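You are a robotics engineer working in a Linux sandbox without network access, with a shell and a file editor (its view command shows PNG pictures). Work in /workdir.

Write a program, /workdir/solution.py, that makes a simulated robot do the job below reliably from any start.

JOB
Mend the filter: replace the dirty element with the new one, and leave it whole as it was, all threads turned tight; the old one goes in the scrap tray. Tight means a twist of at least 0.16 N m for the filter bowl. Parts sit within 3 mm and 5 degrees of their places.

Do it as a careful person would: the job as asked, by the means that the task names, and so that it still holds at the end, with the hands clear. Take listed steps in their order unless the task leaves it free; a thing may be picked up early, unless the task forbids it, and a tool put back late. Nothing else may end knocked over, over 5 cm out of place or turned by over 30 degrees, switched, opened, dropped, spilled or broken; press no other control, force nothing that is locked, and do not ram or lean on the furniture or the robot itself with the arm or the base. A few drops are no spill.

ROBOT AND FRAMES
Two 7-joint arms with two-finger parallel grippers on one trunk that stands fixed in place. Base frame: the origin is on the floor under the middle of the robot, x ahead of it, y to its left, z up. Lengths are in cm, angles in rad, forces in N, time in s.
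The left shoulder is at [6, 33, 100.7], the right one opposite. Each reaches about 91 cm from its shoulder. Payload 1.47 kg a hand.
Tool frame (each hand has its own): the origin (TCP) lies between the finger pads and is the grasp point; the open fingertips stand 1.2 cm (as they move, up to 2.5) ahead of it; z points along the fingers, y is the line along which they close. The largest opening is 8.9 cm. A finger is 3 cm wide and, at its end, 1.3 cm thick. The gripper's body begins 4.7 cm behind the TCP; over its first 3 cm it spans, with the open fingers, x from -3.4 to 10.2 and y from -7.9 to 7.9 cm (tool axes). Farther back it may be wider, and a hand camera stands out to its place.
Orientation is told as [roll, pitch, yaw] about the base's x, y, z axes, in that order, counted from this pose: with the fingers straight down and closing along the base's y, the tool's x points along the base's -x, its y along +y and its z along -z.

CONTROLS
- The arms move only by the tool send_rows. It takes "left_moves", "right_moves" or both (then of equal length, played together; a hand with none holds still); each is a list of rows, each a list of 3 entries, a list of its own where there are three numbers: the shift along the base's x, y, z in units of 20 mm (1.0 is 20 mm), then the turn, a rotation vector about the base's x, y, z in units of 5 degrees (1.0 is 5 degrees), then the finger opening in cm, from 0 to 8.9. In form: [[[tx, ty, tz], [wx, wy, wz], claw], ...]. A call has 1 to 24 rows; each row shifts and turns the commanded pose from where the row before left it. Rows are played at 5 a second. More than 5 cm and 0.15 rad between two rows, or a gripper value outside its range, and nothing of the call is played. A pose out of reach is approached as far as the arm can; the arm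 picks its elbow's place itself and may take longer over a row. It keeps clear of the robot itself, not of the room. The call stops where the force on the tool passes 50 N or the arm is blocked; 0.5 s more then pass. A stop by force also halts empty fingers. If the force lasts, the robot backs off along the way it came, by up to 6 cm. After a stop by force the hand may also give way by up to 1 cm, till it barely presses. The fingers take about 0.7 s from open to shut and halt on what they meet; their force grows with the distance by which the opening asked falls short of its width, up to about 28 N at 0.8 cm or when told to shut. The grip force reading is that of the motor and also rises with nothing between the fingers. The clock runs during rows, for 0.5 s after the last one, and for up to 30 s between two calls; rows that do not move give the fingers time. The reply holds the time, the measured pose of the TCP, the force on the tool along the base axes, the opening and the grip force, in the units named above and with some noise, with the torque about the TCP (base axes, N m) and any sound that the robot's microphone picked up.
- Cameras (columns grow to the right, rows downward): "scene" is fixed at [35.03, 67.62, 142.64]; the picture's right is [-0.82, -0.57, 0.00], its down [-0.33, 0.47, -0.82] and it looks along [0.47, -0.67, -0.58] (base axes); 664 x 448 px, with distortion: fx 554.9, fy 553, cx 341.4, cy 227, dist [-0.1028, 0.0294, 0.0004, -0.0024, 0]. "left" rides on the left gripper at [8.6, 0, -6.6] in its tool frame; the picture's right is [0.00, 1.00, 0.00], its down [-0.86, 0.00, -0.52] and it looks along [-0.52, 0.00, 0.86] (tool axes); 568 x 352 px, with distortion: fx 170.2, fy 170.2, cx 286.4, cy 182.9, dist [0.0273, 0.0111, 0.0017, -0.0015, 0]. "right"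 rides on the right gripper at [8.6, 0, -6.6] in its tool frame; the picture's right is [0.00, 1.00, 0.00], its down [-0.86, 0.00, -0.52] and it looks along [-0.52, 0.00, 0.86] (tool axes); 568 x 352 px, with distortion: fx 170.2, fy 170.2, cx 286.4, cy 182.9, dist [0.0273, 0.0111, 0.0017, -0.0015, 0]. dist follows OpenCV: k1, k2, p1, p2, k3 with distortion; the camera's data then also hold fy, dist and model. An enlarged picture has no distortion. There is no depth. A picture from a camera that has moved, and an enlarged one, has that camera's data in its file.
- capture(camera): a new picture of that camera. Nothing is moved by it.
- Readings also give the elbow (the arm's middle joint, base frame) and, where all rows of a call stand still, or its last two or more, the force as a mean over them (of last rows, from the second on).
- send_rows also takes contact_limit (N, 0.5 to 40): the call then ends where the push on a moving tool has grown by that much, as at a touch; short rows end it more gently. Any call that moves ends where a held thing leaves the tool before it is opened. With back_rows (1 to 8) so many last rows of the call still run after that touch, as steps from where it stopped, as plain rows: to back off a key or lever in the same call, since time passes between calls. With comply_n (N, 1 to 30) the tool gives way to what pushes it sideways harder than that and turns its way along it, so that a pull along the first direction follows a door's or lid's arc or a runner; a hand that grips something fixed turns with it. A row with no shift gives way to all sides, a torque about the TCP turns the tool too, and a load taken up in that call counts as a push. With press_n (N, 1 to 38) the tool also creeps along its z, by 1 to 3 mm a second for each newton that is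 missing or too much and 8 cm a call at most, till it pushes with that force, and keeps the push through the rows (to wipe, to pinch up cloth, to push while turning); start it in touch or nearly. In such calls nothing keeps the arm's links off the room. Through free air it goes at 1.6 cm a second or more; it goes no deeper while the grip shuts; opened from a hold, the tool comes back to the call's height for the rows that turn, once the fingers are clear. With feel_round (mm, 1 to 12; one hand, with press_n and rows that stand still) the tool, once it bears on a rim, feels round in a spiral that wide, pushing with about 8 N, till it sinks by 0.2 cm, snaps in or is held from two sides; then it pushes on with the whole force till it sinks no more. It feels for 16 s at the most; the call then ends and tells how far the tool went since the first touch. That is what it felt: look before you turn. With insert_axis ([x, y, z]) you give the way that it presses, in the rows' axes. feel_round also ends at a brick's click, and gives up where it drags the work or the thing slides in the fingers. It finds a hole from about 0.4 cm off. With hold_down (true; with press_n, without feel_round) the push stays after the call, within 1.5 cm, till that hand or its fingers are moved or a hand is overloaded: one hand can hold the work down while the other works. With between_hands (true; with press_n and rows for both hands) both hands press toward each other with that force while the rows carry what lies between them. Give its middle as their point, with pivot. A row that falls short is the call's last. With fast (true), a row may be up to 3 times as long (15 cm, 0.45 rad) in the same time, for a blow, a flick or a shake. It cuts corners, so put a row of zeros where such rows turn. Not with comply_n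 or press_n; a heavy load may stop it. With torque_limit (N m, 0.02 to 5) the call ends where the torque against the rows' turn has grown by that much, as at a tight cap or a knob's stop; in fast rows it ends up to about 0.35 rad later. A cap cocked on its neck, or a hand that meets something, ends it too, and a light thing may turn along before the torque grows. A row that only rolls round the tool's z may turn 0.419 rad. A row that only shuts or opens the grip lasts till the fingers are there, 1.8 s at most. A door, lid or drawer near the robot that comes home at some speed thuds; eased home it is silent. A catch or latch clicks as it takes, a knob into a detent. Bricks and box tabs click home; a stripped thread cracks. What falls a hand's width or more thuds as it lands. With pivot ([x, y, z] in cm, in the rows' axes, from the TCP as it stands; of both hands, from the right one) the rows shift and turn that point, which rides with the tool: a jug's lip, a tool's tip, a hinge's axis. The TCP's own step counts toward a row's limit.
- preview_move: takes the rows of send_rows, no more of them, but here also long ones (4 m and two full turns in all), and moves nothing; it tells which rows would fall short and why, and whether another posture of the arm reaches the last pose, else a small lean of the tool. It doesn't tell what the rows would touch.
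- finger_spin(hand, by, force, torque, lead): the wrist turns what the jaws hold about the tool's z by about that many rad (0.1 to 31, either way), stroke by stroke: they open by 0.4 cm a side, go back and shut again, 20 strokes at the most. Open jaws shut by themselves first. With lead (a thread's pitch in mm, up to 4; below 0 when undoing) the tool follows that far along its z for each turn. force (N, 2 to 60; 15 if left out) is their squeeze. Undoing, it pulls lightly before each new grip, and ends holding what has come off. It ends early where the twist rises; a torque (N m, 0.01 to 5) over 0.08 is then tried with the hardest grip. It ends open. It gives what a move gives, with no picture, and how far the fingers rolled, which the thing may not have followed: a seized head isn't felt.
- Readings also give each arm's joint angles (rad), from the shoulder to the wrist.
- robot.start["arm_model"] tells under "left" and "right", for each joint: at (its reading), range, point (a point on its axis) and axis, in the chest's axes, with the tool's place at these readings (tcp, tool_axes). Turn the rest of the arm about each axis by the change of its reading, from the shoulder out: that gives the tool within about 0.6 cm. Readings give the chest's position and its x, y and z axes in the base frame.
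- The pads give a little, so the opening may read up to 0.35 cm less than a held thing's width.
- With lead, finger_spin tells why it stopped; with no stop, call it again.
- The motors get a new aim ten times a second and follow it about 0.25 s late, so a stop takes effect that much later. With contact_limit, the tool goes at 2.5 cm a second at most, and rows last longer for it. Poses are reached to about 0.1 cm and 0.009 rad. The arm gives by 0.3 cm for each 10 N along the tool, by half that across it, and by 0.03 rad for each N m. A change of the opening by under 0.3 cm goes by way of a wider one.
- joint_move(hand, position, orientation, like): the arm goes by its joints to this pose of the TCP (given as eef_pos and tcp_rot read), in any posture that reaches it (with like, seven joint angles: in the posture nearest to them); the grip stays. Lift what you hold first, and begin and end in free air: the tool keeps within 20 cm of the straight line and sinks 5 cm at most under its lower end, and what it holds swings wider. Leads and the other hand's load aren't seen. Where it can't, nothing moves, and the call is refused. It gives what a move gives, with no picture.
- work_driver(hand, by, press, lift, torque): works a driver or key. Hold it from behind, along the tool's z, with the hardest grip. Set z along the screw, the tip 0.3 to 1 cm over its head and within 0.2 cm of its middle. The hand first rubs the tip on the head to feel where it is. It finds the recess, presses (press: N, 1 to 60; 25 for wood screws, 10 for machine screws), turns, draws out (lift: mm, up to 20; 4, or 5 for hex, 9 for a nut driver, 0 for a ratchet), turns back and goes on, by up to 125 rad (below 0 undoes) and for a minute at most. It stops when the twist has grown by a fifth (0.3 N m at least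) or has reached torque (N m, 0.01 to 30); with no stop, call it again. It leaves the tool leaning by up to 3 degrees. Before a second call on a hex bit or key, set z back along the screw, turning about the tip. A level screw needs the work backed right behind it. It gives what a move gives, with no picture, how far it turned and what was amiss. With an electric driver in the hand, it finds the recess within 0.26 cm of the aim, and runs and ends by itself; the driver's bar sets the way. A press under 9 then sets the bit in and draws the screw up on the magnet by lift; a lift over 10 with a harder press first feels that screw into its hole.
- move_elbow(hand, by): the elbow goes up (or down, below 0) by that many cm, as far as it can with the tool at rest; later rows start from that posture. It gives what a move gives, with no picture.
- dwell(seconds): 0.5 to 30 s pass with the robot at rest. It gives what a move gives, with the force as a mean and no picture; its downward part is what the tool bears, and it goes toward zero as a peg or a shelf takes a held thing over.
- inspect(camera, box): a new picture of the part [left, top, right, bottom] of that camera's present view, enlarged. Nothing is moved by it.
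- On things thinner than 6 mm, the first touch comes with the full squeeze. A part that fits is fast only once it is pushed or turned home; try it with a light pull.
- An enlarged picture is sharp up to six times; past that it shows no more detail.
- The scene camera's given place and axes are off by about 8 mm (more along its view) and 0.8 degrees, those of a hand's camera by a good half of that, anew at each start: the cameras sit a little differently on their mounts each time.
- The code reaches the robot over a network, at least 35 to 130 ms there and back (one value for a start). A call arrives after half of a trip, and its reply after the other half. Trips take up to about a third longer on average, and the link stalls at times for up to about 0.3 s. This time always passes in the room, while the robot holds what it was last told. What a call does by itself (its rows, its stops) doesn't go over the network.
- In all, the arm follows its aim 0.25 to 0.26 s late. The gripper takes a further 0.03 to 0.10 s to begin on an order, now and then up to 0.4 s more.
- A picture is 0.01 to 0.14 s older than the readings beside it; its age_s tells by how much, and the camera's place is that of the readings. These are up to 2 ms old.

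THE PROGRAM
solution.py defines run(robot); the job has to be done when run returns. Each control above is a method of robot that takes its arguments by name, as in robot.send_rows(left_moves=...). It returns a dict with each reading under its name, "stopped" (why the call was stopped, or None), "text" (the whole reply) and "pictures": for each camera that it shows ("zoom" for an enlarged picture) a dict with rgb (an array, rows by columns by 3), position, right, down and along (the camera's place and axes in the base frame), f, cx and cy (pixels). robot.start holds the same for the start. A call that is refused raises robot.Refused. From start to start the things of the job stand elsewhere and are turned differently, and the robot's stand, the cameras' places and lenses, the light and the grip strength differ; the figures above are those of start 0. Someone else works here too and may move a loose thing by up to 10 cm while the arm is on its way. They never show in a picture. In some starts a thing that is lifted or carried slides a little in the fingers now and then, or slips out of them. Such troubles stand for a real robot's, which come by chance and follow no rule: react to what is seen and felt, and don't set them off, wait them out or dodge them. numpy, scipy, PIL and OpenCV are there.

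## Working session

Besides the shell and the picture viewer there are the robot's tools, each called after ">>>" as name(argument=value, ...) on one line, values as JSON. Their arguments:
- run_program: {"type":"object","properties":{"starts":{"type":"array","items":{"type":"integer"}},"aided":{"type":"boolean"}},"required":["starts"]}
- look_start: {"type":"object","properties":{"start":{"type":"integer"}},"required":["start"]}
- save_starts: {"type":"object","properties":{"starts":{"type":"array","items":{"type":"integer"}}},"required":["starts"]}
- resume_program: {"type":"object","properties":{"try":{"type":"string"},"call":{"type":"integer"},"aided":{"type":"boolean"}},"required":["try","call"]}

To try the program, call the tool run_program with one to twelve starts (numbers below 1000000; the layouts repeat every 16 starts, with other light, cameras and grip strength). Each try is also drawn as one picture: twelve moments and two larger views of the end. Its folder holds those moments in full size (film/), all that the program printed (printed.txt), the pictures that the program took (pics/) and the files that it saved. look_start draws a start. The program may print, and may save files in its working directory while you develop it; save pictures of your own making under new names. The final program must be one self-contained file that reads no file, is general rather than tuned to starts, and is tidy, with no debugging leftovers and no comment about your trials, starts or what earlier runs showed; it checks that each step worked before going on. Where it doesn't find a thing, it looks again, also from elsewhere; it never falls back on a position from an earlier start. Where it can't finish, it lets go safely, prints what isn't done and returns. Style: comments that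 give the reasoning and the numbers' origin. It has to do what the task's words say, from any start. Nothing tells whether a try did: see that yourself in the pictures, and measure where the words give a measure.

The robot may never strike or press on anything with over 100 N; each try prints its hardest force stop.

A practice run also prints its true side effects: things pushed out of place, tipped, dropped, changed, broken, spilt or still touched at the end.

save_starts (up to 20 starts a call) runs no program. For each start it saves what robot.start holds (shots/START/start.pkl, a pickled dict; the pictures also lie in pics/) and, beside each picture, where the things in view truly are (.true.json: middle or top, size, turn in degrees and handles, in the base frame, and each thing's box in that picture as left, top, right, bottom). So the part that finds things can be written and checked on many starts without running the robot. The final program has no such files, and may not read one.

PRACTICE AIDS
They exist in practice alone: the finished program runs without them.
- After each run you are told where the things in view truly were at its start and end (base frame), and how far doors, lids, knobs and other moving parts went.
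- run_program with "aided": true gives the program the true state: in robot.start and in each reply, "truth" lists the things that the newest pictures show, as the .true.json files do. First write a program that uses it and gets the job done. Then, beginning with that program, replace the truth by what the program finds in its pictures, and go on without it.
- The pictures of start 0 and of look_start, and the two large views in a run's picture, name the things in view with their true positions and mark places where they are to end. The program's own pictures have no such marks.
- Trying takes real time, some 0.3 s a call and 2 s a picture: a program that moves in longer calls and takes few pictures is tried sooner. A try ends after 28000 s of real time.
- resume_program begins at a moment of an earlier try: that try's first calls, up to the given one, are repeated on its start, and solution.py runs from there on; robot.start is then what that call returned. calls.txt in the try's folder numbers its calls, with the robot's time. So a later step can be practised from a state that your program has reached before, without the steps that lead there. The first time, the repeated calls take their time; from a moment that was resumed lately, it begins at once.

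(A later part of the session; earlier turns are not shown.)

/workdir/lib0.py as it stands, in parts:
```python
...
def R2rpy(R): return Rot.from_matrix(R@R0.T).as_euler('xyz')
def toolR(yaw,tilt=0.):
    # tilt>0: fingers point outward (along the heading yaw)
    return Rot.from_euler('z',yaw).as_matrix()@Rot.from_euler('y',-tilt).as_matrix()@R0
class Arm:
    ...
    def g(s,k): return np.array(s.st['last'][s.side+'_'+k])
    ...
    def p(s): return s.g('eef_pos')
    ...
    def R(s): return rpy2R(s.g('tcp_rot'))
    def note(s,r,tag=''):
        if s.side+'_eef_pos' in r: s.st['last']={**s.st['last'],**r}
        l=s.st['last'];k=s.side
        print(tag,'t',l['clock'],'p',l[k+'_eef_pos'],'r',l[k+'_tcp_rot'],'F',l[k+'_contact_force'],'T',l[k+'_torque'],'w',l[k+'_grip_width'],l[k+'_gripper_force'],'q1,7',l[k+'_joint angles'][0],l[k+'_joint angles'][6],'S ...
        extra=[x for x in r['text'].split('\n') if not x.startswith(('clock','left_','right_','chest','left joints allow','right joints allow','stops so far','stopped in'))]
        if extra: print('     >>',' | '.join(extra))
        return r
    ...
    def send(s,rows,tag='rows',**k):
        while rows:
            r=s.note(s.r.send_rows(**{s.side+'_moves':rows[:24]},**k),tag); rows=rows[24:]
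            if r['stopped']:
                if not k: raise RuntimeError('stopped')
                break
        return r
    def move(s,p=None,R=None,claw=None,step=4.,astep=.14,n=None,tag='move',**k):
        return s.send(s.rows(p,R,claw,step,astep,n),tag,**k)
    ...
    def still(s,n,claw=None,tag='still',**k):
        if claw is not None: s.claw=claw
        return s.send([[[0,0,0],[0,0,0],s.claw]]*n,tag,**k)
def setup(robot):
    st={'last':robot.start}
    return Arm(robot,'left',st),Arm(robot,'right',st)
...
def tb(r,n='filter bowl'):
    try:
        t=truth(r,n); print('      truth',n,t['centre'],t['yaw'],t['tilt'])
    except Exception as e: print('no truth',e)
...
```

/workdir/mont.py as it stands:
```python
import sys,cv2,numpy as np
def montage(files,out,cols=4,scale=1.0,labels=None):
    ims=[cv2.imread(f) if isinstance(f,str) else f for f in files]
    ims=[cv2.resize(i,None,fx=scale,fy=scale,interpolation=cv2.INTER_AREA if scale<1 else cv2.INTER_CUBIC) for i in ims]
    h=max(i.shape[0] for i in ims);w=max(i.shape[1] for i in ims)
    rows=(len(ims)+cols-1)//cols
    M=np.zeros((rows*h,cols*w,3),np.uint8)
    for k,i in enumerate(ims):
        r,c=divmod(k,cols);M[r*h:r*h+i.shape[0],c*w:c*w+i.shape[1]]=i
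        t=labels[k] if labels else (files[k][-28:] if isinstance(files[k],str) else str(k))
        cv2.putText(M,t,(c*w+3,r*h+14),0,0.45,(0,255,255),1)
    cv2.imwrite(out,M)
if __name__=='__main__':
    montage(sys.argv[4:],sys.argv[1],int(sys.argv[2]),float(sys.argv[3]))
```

>>> resume_program(try="007_start0", call=59, aided=true)

```text
start 0: the program ran to its end; ended at 146 s after 33 calls; force stops 0; side effects: filter old is still touched; picture: runs/009_start0/film.png
truly, at the start (base frame, cm): element middle [72.9, 20.5, 76.5], turned 51.0 degrees; filter bowl middle [68.5, 4.0, 83.0], turned -90.0 degrees; dirty element middle [68.5, 4.0, 82.0], turned -90.0 degrees; filter scrap top [62.3, -18.3, 74.4], turned -122.0 degrees; scrap tray middle [62.3, -18.3, 75.7], turned -122.0 degrees
truly, at the end (base frame, cm): element middle [72.9, 20.5, 76.5], turned 51.0 degrees; filter bowl middle [58.0, 8.1, 78.5], turned -167.0 degrees; dirty element middle [68.4, 4.1, 86.5], turned -90.0 degrees; filter scrap top [62.3, -18.3, 74.4], turned -122.0 degrees; scrap tray middle [62.3, -18.3, 75.7], turned -122.0 degrees; leaflet middle [101.5, 17.1, 87.3], turned -88.0 degrees
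.005, 0.0, -0.002] F [0.7, -1.3, 2.0] T [-0.04, -0.05, -0.03] w 5.18 27.6 q1,7 0.442 -2.698  
still t 127.9 p [57.96, 8.11, 80.7] r [0.0, 0.002, -0.002] F [-0.5, -0.6, -0.1] T [-0.02, 0.01, 0.0] w 6.94 0.1 q1,7 0.443 -2.695  
      truth filter bowl [58.0, 8.1, 78.5] -167.0 0
move t 129.3 p [58.21, 8.0, 91.97] r [-0.002, 0.0, -0.002] F [-0.3, 0.4, 0.6] T [0.01, 0.03, 0.02] w 6.94 0.0 q1,7 0.424 -2.69  
move t 130.7 p [68.48, 3.87, 90.27] r [0.0, 0.003, -0.002] F [0.5, -0.4, 1.1] T [0.03, -0.01, -0.02] w 6.94 0.1 q1,7 0.419 -2.695  
move t 132.2 p [68.29, 4.04, 83.91] r [0.0, 0.002, -0.002] F [-1.4, -0.4, 0.1] T [0.01, -0.01, 0.03] w 4.97 0.0 q1,7 0.41 -2.691  
still t 134.0 p [68.29, 4.07, 83.9] r [0.0, 0.002, 0.0] F [0.4, -0.2, -0.1] T [-0.01, 0.05, 0.03] w 3.08 27.8 q1,7 0.41 -2.691  
      truth dirty element [68.5, 4.1, 82.0] -90.0 0
rows t 135.5 p [68.33, 3.97, 84.08] r [0.0, 0.002, 0.0] F [0.5, 0.2, -1.1] T [0.02, 0.0, 0.05] w 3.08 27.7 q1,7 0.41 -2.69  
      truth dirty element [68.6, 4.0, 82.2] -90.0 0
rows t 136.9 p [68.29, 4.06, 84.27] r [0.0, 0.002, 0.0] F [0.4, -0.8, -0.4] T [0.04, 0.0, -0.01] w 3.08 27.6 q1,7 0.408 -2.691  
      truth dirty element [68.5, 4.1, 82.4] -90.0 0
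rows t 138.3 p [68.26, 4.06, 84.48] r [0.0, 0.002, 0.0] F [0.1, -0.2, 0.4] T [-0.02, 0.02, -0.01] w 3.08 27.4 q1,7 0.408 -2.691  
      truth dirty element [68.5, 4.1, 82.6] -90.0 0
rows t 139.6 p [68.33, 4.06, 84.65] r [-0.002, 0.003, -0.002] F [-2.2, -1.7, -0.4] T [-0.03, 0.03, 0.04] w 3.08 27.6 q1,7 0.407 -2.693  
      truth dirty element [68.5, 4.1, 82.7] -90.0 0
rows t 141.0 p [68.32, 4.06, 84.86] r [-0.004, 0.004, -0.002] F [-2.1, -1.8, -0.3] T [-0.07, 0.09, -0.04] w 3.08 28.1 q1,7 0.407 -2.693  
      truth dirty element [68.6, 4.1, 82.9] -90.0 0
rows t 142.4 p [68.34, 4.05, 84.97] r [-0.002, 0.002, 0.0] F [-1.5, -0.3, -1.4] T [0.01, 0.02, -0.01] w 3.08 27.8 q1,7 0.408 -2.691  
      truth dirty element [68.5, 4.0, 83.0] -90.0 0
rows t 143.8 p [68.35, 4.1, 85.25] r [-0.002, 0.002, -0.002] F [-0.9, -0.8, 1.7] T [-0.03, 0.02, 0.0] w 3.08 28.0 q1,7 0.407 -2.693  
      truth dirty element [68.6, 4.1, 83.4] -90.0 0
rows t 145.2 p [68.34, 4.1, 85.34] r [0.0, 0.002, 0.0] F [0.1, 1.1, -0.6] T [0.02, 0.0, 0.02] w 3.08 27.4 q1,7 0.408 -2.691  
      truth dirty element [68.6, 4.1, 83.4] -90.0 0
move t 146.1 p [68.21, 4.12, 88.4] r [-0.002, 0.002, 0.0] F [-0.3, 0.0, 0.4] T [0.02, 0.03, 0.02] w 3.08 27.8 q1,7 0.407 -2.69  
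      truth dirty element [68.4, 4.1, 86.5] -90.0 0
```

```bash
cd /workdir; head -12 runs/009_start0/printed.txt;  python3 mont.py v/a.png 3 1 $(ls runs/009_start0/pics/*zoom.png | tail -6)
```

```text
move t 114.4 p [68.51, 4.06, 86.89] r [-0.002, 0.002, -1.32] F [0.3, 0.2, -0.9] T [-0.02, 0.0, 0.02] w 5.18 28.0 q1,7 0.754 2.028  
      truth filter bowl [68.5, 4.1, 84.6] 118.0 0
move t 115.9 p [68.49, 3.87, 92.87] r [-0.002, 0.002, -1.321] F [0.0, -0.4, -0.2] T [-0.01, -0.01, 0.01] w 5.18 27.4 q1,7 0.696 2.073  
      truth filter bowl [68.5, 3.8, 90.6] 118.0 0
rows t 119.3 p [68.49, 4.02, 92.81] r [-0.004, 0.002, 0.005] F [-0.8, -0.9, -1.0] T [0.0, 0.03, 0.01] w 5.18 27.6 q1,7 0.419 -2.695  
move t 121.4 p [58.06, 7.94, 93.11] r [-0.003, 0.002, 0.0] F [-0.5, -1.1, -0.6] T [-0.02, 0.0, 0.01] w 5.18 27.7 q1,7 0.433 -2.693  
      truth filter bowl [58.1, 7.9, 90.8] -167.0 0
move t 123.3 p [57.83, 7.95, 81.43] r [-0.003, 0.002, 0.0] F [-0.4, -0.1, -0.9] T [0.01, 0.04, 0.0] w 5.18 28.0 q1,7 0.419 -2.681  
      truth filter bowl [57.8, 8.0, 79.1] -167.0 0
move t 124.6 p [58.0, 8.08, 80.79] r [-0.003, 0.002, 0.0] F [0.3, 0.3, 0.1] T [0.01, -0.03, 0.01] w 5.18 28.0 q1,7 0.442 -2.697 STOP stopped in row 3 (left hand): the force on the tool changed by as much as was asked; the commanded pose now lies on the row's line, as far along as the tool got
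      truth filter bowl [58.0, 8.1, 78.5] -167.0 0
still t 126.5 p [57.97, 8.09, 80.79] r [-0.005, 0.0, -0.002] F [0.7, -1.3, 2.0] T [-0.04, -0.05, -0.03] w 5.18 27.6 q1,7 0.442 -2.698  
```

View /workdir/v/a.png

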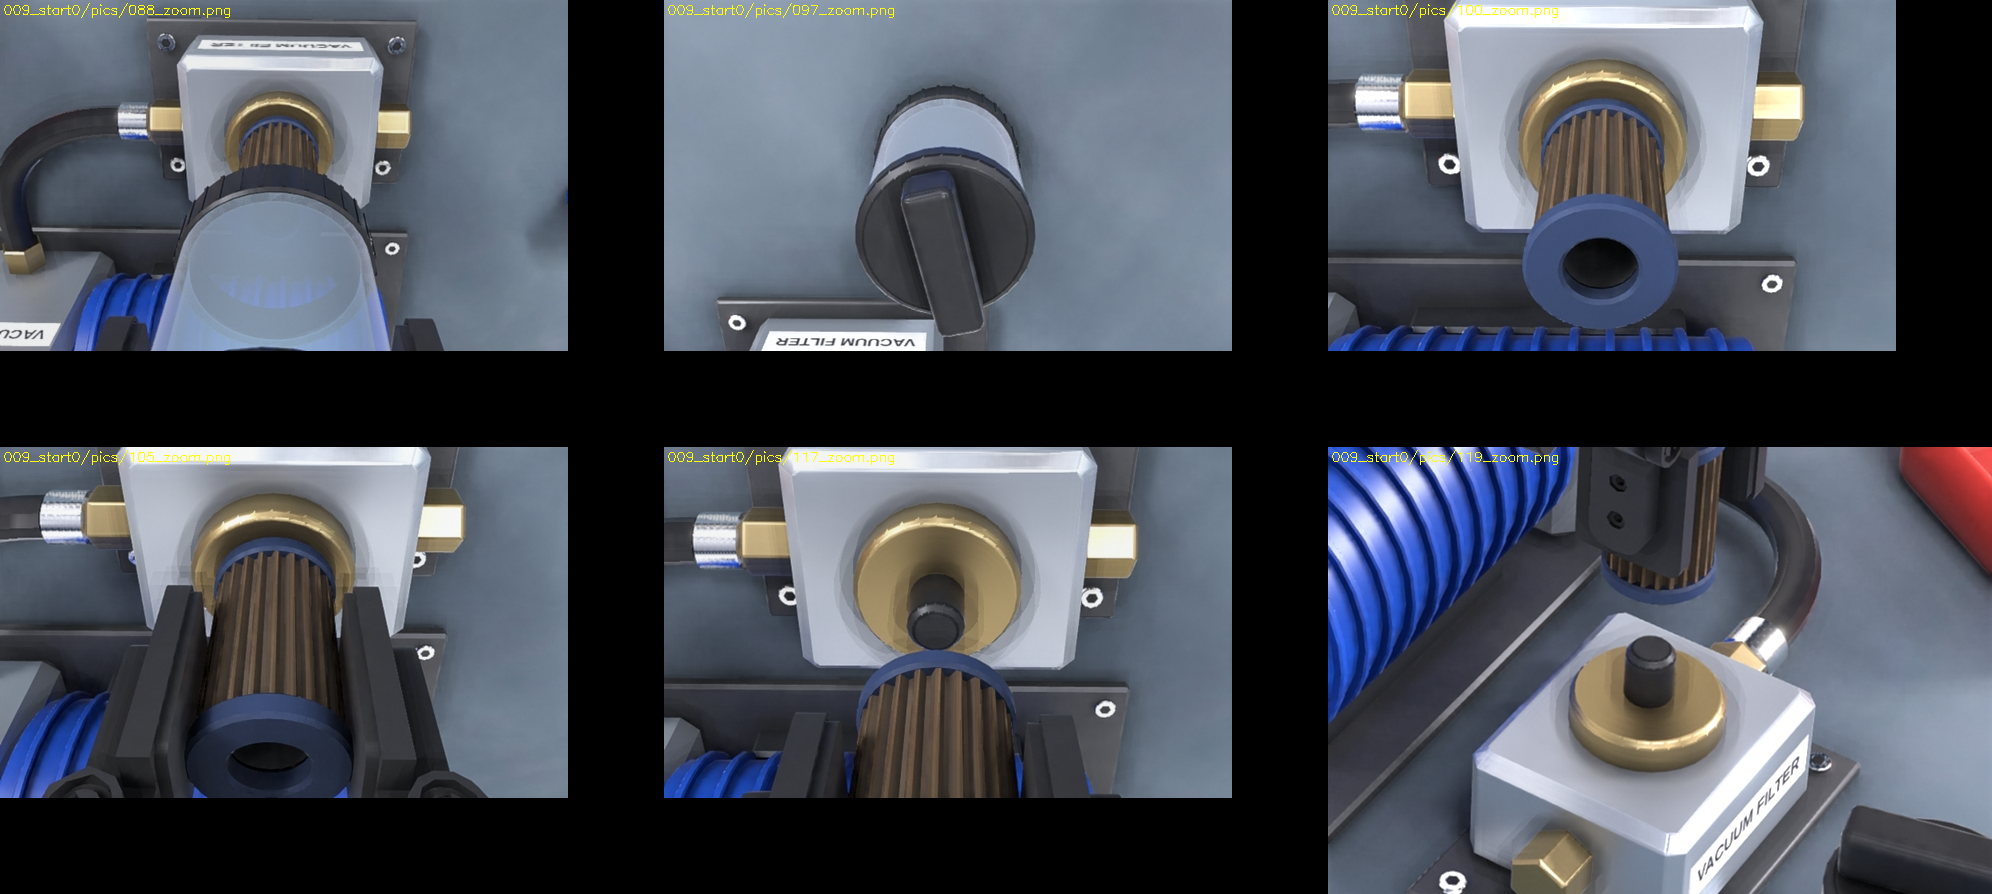

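```bash
cd /workdir; tail -6 runs/009_start0/calls.txt; cat > e7.py <<'E'
def run(robot):
    L,Rr=setup(robot)
    L.claw=0
    E='dirty element'
    def fine(p,R):
        for i in range(4):
            e=np.array(p)-L.p
            if np.abs(e).max()<0.04: break
            L.move(p,R,tag='  fine')
    for off in ([0,0],[.12,0],[0,.2],[0,-.3],[.4,0]):
        print('OFF',off)
        P=np.array([68.29+off[0],4.0+off[1],86.4])
        fine(P,toolR(0))
        r=L.move(L.p-[0,0,3],step=0.3,contact_limit=6);tb(r,E)
        r=L.still(3)
        if L.p[2]>84.3:
            r=L.still(4,press_n=8,feel_round=5);tb(r,E)
        L.move([L.p[0],L.p[1],86.6])
E
cat lib0.py e7.py > solution.py
```

```text
87 145.2 s send_rows
88 146.1 s send_rows
89 146.2 s capture
90 146.3 s inspect
91 146.4 s capture
92 146.4 s inspect
```

>>> resume_program(try="009_start0", call=88, aided=true)

```text
start 0: the program ran to its end; ended at 190 s after 32 calls; force stops 0; side effects: filter old is still touched; picture: runs/010_start0/film.png
truly, at the start (base frame, cm): element middle [72.9, 20.5, 76.5], turned 51.0 degrees; filter bowl middle [68.5, 4.0, 83.0], turned -90.0 degrees; dirty element middle [68.5, 4.0, 82.0], turned -90.0 degrees; filter scrap top [62.3, -18.3, 74.4], turned -122.0 degrees; scrap tray middle [62.3, -18.3, 75.7], turned -122.0 degrees
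truly, at the end (base frame, cm): element middle [72.9, 20.5, 76.5], turned 51.0 degrees; filter bowl middle [58.0, 8.1, 78.5], turned -167.0 degrees; dirty element middle [68.7, 4.0, 84.8], turned -91.0 degrees; filter scrap top [62.3, -18.3, 74.4], turned -122.0 degrees; scrap tray middle [62.3, -18.3, 75.7], turned -122.0 degrees; leaflet middle [101.5, 17.1, 87.3], turned -88.0 degrees
002, -0.002, 0.002] F [0.3, 0.0, 1.0] T [-0.02, 0.01, -0.05] w 3.08 27.4 q1,7 0.419 -2.684  
  fine t 172.3 p [68.36, 3.65, 86.45] r [0.0, -0.002, 0.002] F [-1.1, 0.1, 0.6] T [-0.01, 0.0, 0.01] w 3.08 27.9 q1,7 0.419 -2.684  
move t 174.1 p [68.31, 3.86, 85.35] r [0.002, -0.002, 0.002] F [-0.6, 0.4, 0.7] T [0.04, 0.01, 0.0] w 3.08 28.0 q1,7 0.415 -2.684 STOP stopped in row 6 (left hand): the force on the tool changed by as much as was asked; the commanded pose now lies on the row's line, as far along as the tool got
      truth dirty element [68.6, 3.9, 83.4] -91.0 0
still t 175.2 p [68.31, 3.78, 85.4] r [0.003, -0.004, 0.002] F [0.1, 2.7, 1.6] T [0.15, 0.03, 0.01] w 3.08 28.2 q1,7 0.419 -2.683  
still t 178.6 p [68.29, 3.99, 83.95] r [-0.01, -0.009, 0.002] F [-0.6, 0.1, 1.3] T [0.0, -0.02, 0.0] w 3.08 27.9 q1,7 0.405 -2.688 STOP stopped in row 4 (left hand): it sank and bears again, or is held from two sides; the commanded pose is now the measured one
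     >> the left tool went since the first touch: [-0.05, 0.2, -1.45]
      truth dirty element [68.5, 4.0, 82.0] -91.0 1
move t 179.6 p [68.33, 3.89, 86.63] r [-0.012, -0.011, 0.002] F [0.5, -0.6, 0.7] T [0.02, -0.01, 0.01] w 3.08 28.0 q1,7 0.405 -2.686  
OFF [0.4, 0]
  fine t 180.3 p [68.65, 4.06, 86.36] r [0.004, 0.0, 0.002] F [-0.9, 0.7, 1.0] T [0.0, -0.03, -0.03] w 3.08 28.0 q1,7 0.407 -2.688  
  fine t 181.1 p [68.72, 3.98, 86.43] r [0.002, 0.0, 0.002] F [0.6, 0.6, -0.4] T [0.0, -0.02, -0.01] w 3.08 27.6 q1,7 0.408 -2.686  
move t 182.7 p [68.72, 3.97, 85.5] r [0.004, 0.0, 0.002] F [-0.6, -0.8, 0.1] T [0.02, 0.01, -0.01] w 3.08 27.8 q1,7 0.407 -2.686 STOP stopped in row 5 (left hand): the force on the tool changed by as much as was asked; the commanded pose now lies on the row's line, as far along as the tool got
      truth dirty element [68.9, 4.0, 83.6] -91.0 1
still t 183.8 p [68.72, 3.96, 85.5] r [0.004, 0.0, 0.002] F [-0.1, 0.5, -0.3] T [-0.01, -0.04, 0.02] w 3.08 27.8 q1,7 0.407 -2.686  
still t 188.7 p [68.33, 4.04, 83.93] r [-0.007, -0.011, 0.001] F [-0.2, -1.2, 0.0] T [0.02, -0.06, 0.0] w 3.08 28.3 q1,7 0.4 -2.683 STOP stopped in row 4 (left hand): it sank and bears again, or is held from two sides; the commanded pose is now the measured one
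     >> the left tool went since the first touch: [-0.45, 0.07, -1.56]
      truth dirty element [68.6, 4.0, 82.0] -91.0 1
move t 189.6 p [68.4, 4.01, 86.7] r [-0.007, -0.012, 0.001] F [0.0, -0.1, -0.3] T [0.0, -0.01, 0.0] w 3.08 27.6 q1,7 0.398 -2.683
```

```bash
cd /workdir; cut -c1-170 runs/010_start0/printed.txt | head -30
```

```text
OFF [0, 0]
  fine t 147.1 p [68.39, 4.09, 86.36] r [0.002, 0.0, 0.001] F [0.6, 0.1, 0.4] T [0.0, 0.01, -0.03] w 3.08 27.3 q1,7 0.433 -2.705  
  fine t 147.8 p [68.34, 3.94, 86.41] r [0.002, 0.0, 0.001] F [-0.9, 0.4, 0.6] T [0.0, -0.01, 0.0] w 3.08 28.3 q1,7 0.436 -2.702  
  fine t 148.6 p [68.28, 4.0, 86.44] r [0.0, -0.002, 0.001] F [0.4, 0.1, 0.2] T [0.0, 0.02, 0.01] w 3.08 27.5 q1,7 0.435 -2.704  
move t 151.4 p [68.26, 3.93, 83.95] r [0.002, 0.0, 0.001] F [0.5, 0.3, -0.1] T [-0.02, -0.01, 0.02] w 3.08 27.4 q1,7 0.433 -2.7 STOP stopped in row 10 (left hand): the fo
      truth dirty element [68.5, 3.9, 82.0] -90.0 0
still t 152.6 p [68.27, 3.93, 83.95] r [0.002, 0.0, 0.001] F [-0.2, 0.9, 0.1] T [-0.01, 0.01, 0.04] w 3.08 27.9 q1,7 0.433 -2.7  
move t 153.5 p [68.21, 3.95, 86.46] r [0.0, 0.0, 0.001] F [-0.2, 0.6, -0.2] T [0.0, 0.0, -0.02] w 3.08 28.0 q1,7 0.429 -2.698  
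OFF [0.12, 0]
  fine t 154.2 p [68.41, 3.97, 86.49] r [0.0, 0.0, 0.001] F [-0.6, 0.5, 0.0] T [0.04, 0.0, 0.02] w 3.08 27.9 q1,7 0.428 -2.7  
  fine t 155.0 p [68.4, 3.95, 86.37] r [0.002, 0.0, 0.001] F [0.0, -0.3, 0.2] T [0.01, 0.01, -0.02] w 3.08 28.2 q1,7 0.429 -2.698  
  fine t 155.8 p [68.41, 3.95, 86.39] r [0.002, 0.0, 0.001] F [0.1, 0.0, -0.9] T [0.0, -0.02, 0.0] w 3.08 27.5 q1,7 0.429 -2.698  
  fine t 156.6 p [68.46, 4.12, 86.47] r [0.0, 0.0, 0.001] F [0.3, 0.0, -0.9] T [-0.01, 0.0, 0.03] w 3.08 27.7 q1,7 0.426 -2.702  
move t 158.5 p [68.43, 4.09, 85.26] r [-0.007, -0.003, -0.007] F [-0.6, 0.2, 1.2] T [0.02, 0.02, -0.03] w 3.08 27.2 q1,7 0.419 -2.71 STOP stopped in row 7 (left hand): th
      truth dirty element [68.7, 4.1, 83.4] -91.0 1
still t 159.7 p [68.43, 4.08, 85.26] r [-0.007, -0.003, -0.007] F [-1.5, -1.5, 0.8] T [-0.02, 0.05, 0.02] w 3.08 28.1 q1,7 0.421 -2.71  
still t 162.5 p [68.37, 4.05, 83.96] r [-0.005, -0.016, -0.007] F [-0.1, -0.3, -0.3] T [-0.08, 0.0, -0.02] w 3.08 27.9 q1,7 0.422 -2.704 STOP stopped in row 4 (left hand)
     >> the left tool went since the first touch: [-0.11, -0.01, -1.27]
      truth dirty element [68.6, 4.0, 82.1] -90.0 2
move t 163.4 p [68.36, 4.04, 86.67] r [-0.005, -0.016, -0.007] F [0.2, 0.3, 0.2] T [0.0, -0.01, -0.01] w 3.08 27.9 q1,7 0.419 -2.702  
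OFF [0, 0.2]
  fine t 164.2 p [68.26, 4.22, 86.41] r [-0.004, -0.003, 0.002] F [0.1, -0.6, 1.4] T [-0.04, 0.01, 0.07] w 3.08 28.0 q1,7 0.417 -2.697  
move t 167.0 p [68.35, 4.08, 83.97] r [-0.004, -0.003, 0.002] F [1.1, -0.4, 2.3] T [-0.03, -0.06, 0.01] w 3.08 27.8 q1,7 0.415 -2.693 STOP stopped in row 10 (left hand): 
      truth dirty element [68.6, 4.1, 82.1] -90.0 2
still t 168.2 p [68.33, 4.09, 83.97] r [-0.005, -0.007, 0.002] F [1.6, -1.6, 0.5] T [-0.09, -0.07, 0.0] w 3.08 28.1 q1,7 0.414 -2.693  
move t 169.1 p [68.29, 4.17, 86.69] r [0.002, -0.001, 0.002] F [-0.6, 0.5, 0.3] T [-0.03, 0.0, 0.02] w 3.08 27.4 q1,7 0.414 -2.691  
OFF [0, -0.3]
  fine t 169.9 p [68.24, 3.76, 86.31] r [0.002, -0.001, 0.002] F [0.8, 0.4, -0.1] T [0.03, -0.02, 0.04] w 3.08 27.6 q1,7 0.419 -2.686  
  fine t 170.7 p [68.31, 3.63, 86.29] r [-0.004, 0.005, -0.005] F [-0.2, -0.1, -0.4] T [0.01, 0.01, -0.03] w 3.08 27.9 q1,7 0.417 -2.693  
  fine t 171.5 p [68.3, 3.74, 86.42] r [0.002, -0.002, 0.002] F [0.3, 0.0, 1.0] T [-0.02, 0.01, -0.05] w 3.08 27.4 q1,7 0.419 -2.684  
```

```bash
cd /workdir; tail -2 runs/010_start0/calls.txt; cat > e8.py <<'E'
def run(robot):
    L,Rr=setup(robot)
    L.claw=0
    def fine(p,R):
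        for i in range(3):
            e=np.array(p)-L.p
            if np.abs(e).max()<0.06: break
            L.move(p,R,tag='  fine')
    L.still(3,claw=5)
    L.move([68.3,4,92],toolR(0),claw=7.5)
    L.move([58,8.1,89],toolR(0))
    L.move([58,8.1,80],toolR(0),step=2);fine([58,8.1,80],toolR(0))
    r=L.still(4,claw=0);tb(r)
    L.move([58,8.1,91.5])
    L.send([[[0,0,0],[0,0,np.degrees(5.3/14)/5],0]]*14)
    L.move([68.5,4,91.5]);fine([68.5,4,91.5],toolR(5.3))
    L.move([68.5,4,86.2],step=1,contact_limit=4);fine([68.5,4,86.2],toolR(5.3))
    r=L.move([68.5,4,84],step=0.3,contact_limit=4);tb(r)
    def turn(a,lead=0.2,**k):
        n=math.ceil(abs(a)/0.14)
        r=L.send([[[0,0,a/n/6.283*lead/2],[0,0,np.degrees(a/n)/5],L.claw]]*n+[[[0,0,0],[0,0,0],L.claw]]*3,**k); tb(r);return r
    for s in range(5):
        for i in range(2):
            r=turn(-2.6,torque_limit=0.12)
            if r['stopped']: break
        if r['stopped']: break
        L.still(3,claw=6.5)
        L.send([[[0,0,0],[0,0,np.degrees(5.2/14)/5],6.5]]*14)
        L.still(4,claw=0)
    for i in range(8):
        turn(-0.08)
        if L.g('torque')[2]>0.4: break
E
cat lib0.py e8.py > solution.py
```

```text
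119 188.7 s send_rows
120 189.6 s send_rows
```

>>> resume_program(try="010_start0", call=119, aided=true)

```text
start 0: the program ran to its end; ended at 274 s after 36 calls; force stops 0; side effects: filter bowl is still touched; picture: runs/011_start0/film.png
truly, at the start (base frame, cm): element middle [72.9, 20.5, 76.5], turned 51.0 degrees; filter bowl middle [68.5, 4.0, 83.0], turned -90.0 degrees; dirty element middle [68.5, 4.0, 82.0], turned -90.0 degrees; filter scrap top [62.3, -18.3, 74.4], turned -122.0 degrees; scrap tray middle [62.3, -18.3, 75.7], turned -122.0 degrees
truly, at the end (base frame, cm): element middle [72.9, 20.5, 76.5], turned 51.0 degrees; filter bowl middle [68.5, 4.0, 83.0], turned 136.0 degrees; dirty element middle [68.6, 4.0, 82.0], turned -92.0 degrees; filter scrap top [62.3, -18.3, 74.4], turned -122.0 degrees; scrap tray middle [62.3, -18.3, 75.7], turned -122.0 degrees; leaflet middle [101.5, 17.1, 87.3], turned -88.0 degrees
.095] F [5.9, -2.7, -1.7] T [-0.01, 0.03, 0.02] w 5.17 27.8 q1,7 0.267 -2.494  
      truth filter bowl [68.5, 4.0, 83.3] -100.0 0
still t 240.9 p [68.57, 4.01, 85.0] r [0.005, 0.002, 0.101] F [0.5, -0.1, -0.4] T [-0.03, 0.03, 0.01] w 6.43 0.0 q1,7 0.269 -2.489  
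rows t 244.4 p [68.36, 3.99, 85.11] r [0.0, 0.002, -0.981] F [-0.1, -0.9, 0.1] T [0.0, 0.0, 0.02] w 6.43 0.0 q1,7 0.712 2.405  
still t 246.0 p [68.46, 4.08, 85.16] r [0.002, 0.002, -0.983] F [1.9, 0.8, 1.0] T [-0.03, 0.07, -0.04] w 5.24 28.1 q1,7 0.709 2.403  
rows t 250.9 p [68.59, 3.96, 85.11] r [0.002, 0.007, 2.702] F [8.2, -3.2, 0.5] T [-0.02, 0.06, 0.04] w 5.24 27.9 q1,7 0.476 -0.035  
      truth filter bowl [68.5, 4.0, 83.2] 112.0 0
rows t 255.9 p [68.41, 3.98, 85.02] r [0.002, 0.007, 0.092] F [-3.6, 0.3, -0.2] T [-0.01, -0.06, 0.06] w 5.24 27.6 q1,7 0.258 -2.494  
      truth filter bowl [68.5, 4.0, 83.1] -38.0 0
still t 257.3 p [68.49, 4.04, 85.13] r [0.001, 0.007, 0.101] F [-1.1, 0.4, 0.0] T [-0.01, 0.0, 0.01] w 6.53 0.1 q1,7 0.26 -2.487  
rows t 260.7 p [68.48, 4.01, 85.17] r [0.003, 0.005, -0.981] F [1.0, 0.5, -0.6] T [0.01, 0.05, 0.02] w 6.53 0.0 q1,7 0.702 2.412  
still t 262.2 p [68.48, 4.02, 85.17] r [0.002, 0.005, -0.983] F [0.4, 0.8, -0.1] T [0.01, -0.02, 0.01] w 5.23 27.5 q1,7 0.702 2.41  
rows t 267.2 p [68.53, 3.98, 85.08] r [0.004, 0.009, 2.693] F [4.7, -2.7, 0.7] T [0.04, 0.01, 0.01] w 5.23 27.9 q1,7 0.49 -0.054  
      truth filter bowl [68.5, 4.0, 83.0] 173.0 0
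rows t 268.6 p [68.52, 3.96, 85.07] r [0.002, 0.004, 2.314] F [0.8, 0.1, -0.3] T [-0.01, 0.05, -0.19] w 5.23 28.0 q1,7 0.452 -0.407 STOP stopped in row 5 (left hand): the torque grew by the amount asked; the commanded pose is now the measured one
      truth filter bowl [68.5, 4.0, 83.0] 151.0 0
rows t 270.0 p [68.52, 3.96, 85.07] r [0.002, 0.004, 2.25] F [0.4, -0.1, 0.7] T [0.02, -0.01, 0.25] w 5.23 27.7 q1,7 0.445 -0.469  
      truth filter bowl [68.5, 4.0, 83.0] 147.0 0
rows t 271.3 p [68.52, 3.96, 85.07] r [0.002, 0.004, 2.169] F [0.1, 0.0, 0.0] T [-0.01, -0.01, 0.21] w 5.23 27.9 q1,7 0.438 -0.543  
      truth filter bowl [68.5, 4.0, 83.0] 143.0 0
rows t 272.7 p [68.52, 3.96, 85.06] r [0.002, 0.003, 2.091] F [-0.1, -0.3, 0.3] T [-0.01, -0.01, 0.27] w 5.23 27.9 q1,7 0.431 -0.616  
      truth filter bowl [68.5, 4.0, 83.0] 138.0 0
rows t 274.1 p [68.52, 3.96, 85.06] r [0.002, 0.003, 2.034] F [-1.0, -1.1, 0.0] T [0.01, -0.01, 1.08] w 5.23 28.2 q1,7 0.424 -0.67  
      truth filter bowl [68.5, 4.0, 83.0] 136.0 0
```

```bash
cd /workdir; cut -c1-150 runs/011_start0/printed.txt | sed -n 7,38p
```

```text
      truth filter bowl [58.0, 8.0, 78.5] -167.0 0
move t 198.7 p [57.61, 8.1, 91.58] r [0.0, 0.0, 0.0] F [-0.3, 0.4, -0.2] T [0.01, -0.02, 0.02] w 5.15 27.6 q1,7 0.367 -2.663  
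rows t 202.0 p [57.98, 8.16, 91.44] r [0.004, -0.002, -0.986] F [-0.3, 0.0, -1.2] T [-0.02, 0.01, -0.01] w 5.15 27.5 q1,7 1.049 2.367  
move t 203.2 p [68.39, 4.17, 91.8] r [0.002, -0.002, -0.988] F [-0.3, 0.5, 0.3] T [0.03, 0.0, 0.02] w 5.15 27.4 q1,7 0.698 2.407  
  fine t 204.0 p [68.59, 3.96, 91.43] r [0.002, -0.002, -0.977] F [1.0, -0.3, -1.0] T [-0.02, -0.03, 0.0] w 5.15 28.0 q1,7 0.691 2.421  
  fine t 204.8 p [68.47, 3.94, 91.33] r [-0.007, 0.0, -0.988] F [-0.5, 0.2, -1.1] T [-0.03, 0.02, 0.01] w 5.15 27.5 q1,7 0.684 2.412  
  fine t 205.5 p [68.52, 3.97, 91.5] r [0.002, 0.0, -0.979] F [-0.1, 0.7, -0.1] T [-0.01, 0.0, -0.02] w 5.15 28.2 q1,7 0.693 2.421  
move t 208.3 p [68.59, 3.9, 86.14] r [0.002, 0.0, -0.979] F [-0.3, 0.4, -1.2] T [-0.01, 0.05, 0.03] w 5.15 27.8 q1,7 0.721 2.398  
  fine t 209.1 p [68.53, 3.97, 86.24] r [0.0, 0.0, -0.988] F [-0.6, 0.2, -1.2] T [0.0, 0.02, 0.01] w 5.15 27.2 q1,7 0.721 2.389  
move t 210.9 p [68.57, 3.91, 85.1] r [0.0, 0.0, -0.988] F [1.4, 0.2, 0.1] T [0.01, 0.0, -0.02] w 5.15 27.4 q1,7 0.723 2.386 STOP stopped in row 6 (lef
      truth filter bowl [68.5, 4.0, 83.6] 136.0 0
rows t 215.8 p [68.42, 4.04, 85.02] r [0.0, 0.0, 2.702] F [-2.1, 1.4, -0.6] T [-0.04, -0.1, 0.02] w 5.15 27.9 q1,7 0.501 -0.051  
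      truth filter bowl [68.5, 4.0, 83.5] -12.0 0
rows t 220.8 p [68.61, 4.01, 84.93] r [0.002, 0.002, 0.098] F [4.1, -0.1, -4.5] T [0.0, -0.04, 0.03] w 5.15 27.8 q1,7 0.278 -2.501  
      truth filter bowl [68.5, 4.0, 83.5] -161.0 0
still t 222.6 p [68.61, 4.01, 84.93] r [0.002, 0.002, 0.098] F [-0.1, -0.6, -0.1] T [0.0, -0.03, 0.01] w 6.54 0.0 q1,7 0.278 -2.501  
rows t 226.1 p [68.47, 3.94, 85.1] r [0.004, 0.002, -0.981] F [-0.6, 1.0, 0.0] T [-0.01, 0.02, 0.0] w 6.54 0.0 q1,7 0.716 2.403  
still t 227.7 p [68.53, 3.97, 85.16] r [0.007, 0.0, -0.981] F [2.4, -0.2, 0.9] T [-0.04, 0.01, 0.01] w 5.17 28.0 q1,7 0.716 2.403  
rows t 233.4 p [68.44, 4.0, 85.07] r [0.005, 0.005, 2.698] F [0.6, 0.1, -1.9] T [0.01, 0.0, 0.0] w 5.17 27.7 q1,7 0.506 -0.063  
      truth filter bowl [68.5, 4.0, 83.4] 49.0 0
rows t 238.4 p [68.56, 4.01, 85.01] r [0.005, 0.002, 0.095] F [5.9, -2.7, -1.7] T [-0.01, 0.03, 0.02] w 5.17 27.8 q1,7 0.267 -2.494  
      truth filter bowl [68.5, 4.0, 83.3] -100.0 0
still t 240.9 p [68.57, 4.01, 85.0] r [0.005, 0.002, 0.101] F [0.5, -0.1, -0.4] T [-0.03, 0.03, 0.01] w 6.43 0.0 q1,7 0.269 -2.489  
rows t 244.4 p [68.36, 3.99, 85.11] r [0.0, 0.002, -0.981] F [-0.1, -0.9, 0.1] T [0.0, 0.0, 0.02] w 6.43 0.0 q1,7 0.712 2.405  
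still t 246.0 p [68.46, 4.08, 85.16] r [0.002, 0.002, -0.983] F [1.9, 0.8, 1.0] T [-0.03, 0.07, -0.04] w 5.24 28.1 q1,7 0.709 2.403  
rows t 250.9 p [68.59, 3.96, 85.11] r [0.002, 0.007, 2.702] F [8.2, -3.2, 0.5] T [-0.02, 0.06, 0.04] w 5.24 27.9 q1,7 0.476 -0.035  
      truth filter bowl [68.5, 4.0, 83.2] 112.0 0
rows t 255.9 p [68.41, 3.98, 85.02] r [0.002, 0.007, 0.092] F [-3.6, 0.3, -0.2] T [-0.01, -0.06, 0.06] w 5.24 27.6 q1,7 0.258 -2.494  
      truth filter bowl [68.5, 4.0, 83.1] -38.0 0
still t 257.3 p [68.49, 4.04, 85.13] r [0.001, 0.007, 0.101] F [-1.1, 0.4, 0.0] T [-0.01, 0.0, 0.01] w 6.53 0.1 q1,7 0.26 -2.487  
rows t 260.7 p [68.48, 4.01, 85.17] r [0.003, 0.005, -0.981] F [1.0, 0.5, -0.6] T [0.01, 0.05, 0.02] w 6.53 0.0 q1,7 0.702 2.412  
still t 262.2 p [68.48, 4.02, 85.17] r [0.002, 0.005, -0.983] F [0.4, 0.8, -0.1] T [0.01, -0.02, 0.01] w 5.23 27.5 q1,7 0.702 2.41  
```

```bash
cd /workdir; cat > e9.py <<'E'
def run(robot):
    L,Rr=setup(robot)
    T={}
    def upd(r):
        for t in r.get('truth',[]): T[t['name']]=t
    def see(cam):
        upd(robot.capture(camera=cam))
    def C(n): return np.array(T[n].get('centre',T[n].get('top')))
    def rel(a,r,n,tag):
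        upd(r);t=T[n];print('REL',tag,n,np.round(a.R.T@(C(n)-a.p),2),'tilt',t['tilt'],'w',a.g('grip_width'),'at',t['centre'])
    def fine(a,p,R):
        for i in range(3):
            if np.abs(np.array(p)-a.p).max()<0.08: break
            a.move(p,R,tag='  fine')
    def TR(yaw,head,tilt):
        return Rot.from_rotvec(-tilt*np.array([-np.sin(head),np.cos(head),0])).as_matrix()@toolR(yaw)
    def spin(a,ang,lead=0.,step=.14,**k):
        n=math.ceil(abs(ang)/step)
        return a.send([[[0,0,ang/n/6.283*lead/2],[0,0,np.degrees(ang/n)/5],a.claw]]*n,'spin',**k)
    upd(robot.start)
    A=C('filter bowl');A[2]=0;Z=np.array([0,0,1.])
    print('START',{k:C(k).tolist() for k in T})
    head=math.atan2(A[1]-33,A[0]-6)
    L.note(robot.joint_move(hand='left',position=[62,A[1]+4,97],orientation=[0,0,0],like=[0.43,0.8,0,1.1,0,1.3,-2.7]),'jm')
    L.move(A+89.8*Z,toolR(0),claw=7.5);see('left')
    L.move(A+83.6*Z,toolR(0),step=2)
    for k in range(4):
        L.still(3,claw=0); spin(L,5.0,0.2,.28)
        if k<3: L.still(2,claw=6.5); spin(L,-5.0,0,.38)
    r=L.move(L.p+3*Z,step=1,contact_limit=8);rel(L,r,'filter bowl','lift1')
    Rt=TR(5.0,head,.1);rim=A+85.1*Z
    r=L.move(rim-Rt[:,2]*5.1,Rt,step=1);rel(L,r,'filter bowl','lift2')
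    S=np.array([57,A[1]-1,0.])
    r=L.move(S+90*Z,toolR(5.0));rel(L,r,'filter bowl','over')
    r=L.move(S+80*Z);rel(L,r,'filter bowl','down')
    r=L.move(S+78*Z,contact_limit=3,step=.5);rel(L,r,'filter bowl','set')
    L.still(2,claw=7.5);L.move(S+92*Z);spin(L,-4.7,0,.38)
    L.move([55,30,100]);see('left');print('NOW',{k:C(k).tolist() for k in T})
    h=math.atan2(A[1]+33,A[0]-6);Rd=TR(h-np.pi,h,.6)
    p=A+83.8*Z
    Rr.note(robot.joint_move(hand='right',position=list(p-Rd[:,2]*10+3*Z),orientation=list(R2rpy(Rd)),like=[h,0.8,0,1.1,0,0.7,0]),'jm')
    Rr.move(p-Rd[:,2]*5,Rd,claw=5.5);see('right');Rr.move(p,Rd,step=1.5);r=Rr.still(3,claw=0);rel(Rr,r,'dirty element','grip')
    r=Rr.move(p+4*Z,step=1);rel(Rr,r,'dirty element','lift')
    see('right');Tr=C('filter scrap');h=math.atan2(Tr[1]+33,Tr[0]-6);Rd=TR(h-np.pi,h,.6)
    r=Rr.move([Tr[0],Tr[1],88],Rd);rel(Rr,r,'dirty element','over')
    see('right');Tr=C('filter scrap')
    r=Rr.move([Tr[0],Tr[1],80],Rd);rel(Rr,r,'dirty element','down')
    r=Rr.move([Tr[0],Tr[1],77.5],contact_limit=3,step=.5);rel(Rr,r,'dirty element','set')
    Rr.still(2,claw=5.5);Rr.move(Rr.p-Rd[:,2]*6+6*Z);Rr.move([50,-30,102])
    see('left');E=C('element');print('NOW',{k:C(k).tolist() for k in T})
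    yaw=np.pi/2 if E[0]<66 else 0.3
    L.move([E[0]-3,E[1],90],toolR(yaw),claw=5);see('left');E=C('element')
    L.move([E[0],E[1],83]);L.move([E[0],E[1],79.3],step=1.5);r=L.still(3,claw=0);rel(L,r,'element','grip')
    r=L.move([E[0]-1,E[1],88]);rel(L,r,'element','lift')
    r=L.move(A+88*Z,toolR(0.3));rel(L,r,'element','over')
    d=L.p-C('element');p=A+84.1*Z+d
    fine(L,p,toolR(0.3));r=L.move(L.p-3*Z,step=.3,contact_limit=5);rel(L,r,'element','touch')
    if C('element')[2]>82.3: r=L.still(4,press_n=8,feel_round=5);rel(L,r,'element','feel')
    L.still(2,claw=5);L.move(A+89.5*Z);L.move([S[0],S[1],90],claw=7.5);see('left');B=C('filter bowl');B[2]=0;print('NOW',{k:C(k).tolist() for k in T})
    L.move(B+90*Z);spin(L,4.7,0,.38);L.move(B+79.1*Z,step=2);r=L.still(3,claw=0);rel(L,r,'filter bowl','grip')
    r=L.move(B+90*Z);rel(L,r,'filter bowl','lift')
    r=L.move(rim-Rt[:,2]*5.1,Rt);rel(L,r,'filter bowl','over')
    r=L.move(A+87*Z,toolR(5.0),step=1,contact_limit=4);fine(L,A+85.5*Z,toolR(5.0))
    r=L.move(A+83*Z,step=.3,contact_limit=4);rel(L,r,'filter bowl','touch')
    for k in range(4):
        r=spin(L,-5.0 if k<3 else -3.4,0.2,.28,torque_limit=.25)
        if k<3: L.still(2,claw=6.5); spin(L,5.0,0,.38);L.still(3,claw=0)
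    for i in range(12):
        L.send([[[0,0,0],[0,0,-.6],0]]+[[[0,0,0],[0,0,0],0]]*4)
        if L.g('torque')[2]>.25: break
    L.still(2,claw=7.5);L.move(A+89.8*Z);L.move([55,20,98])
E
cat lib0.py e9.py > solution.py
```

```text
(no output)
```

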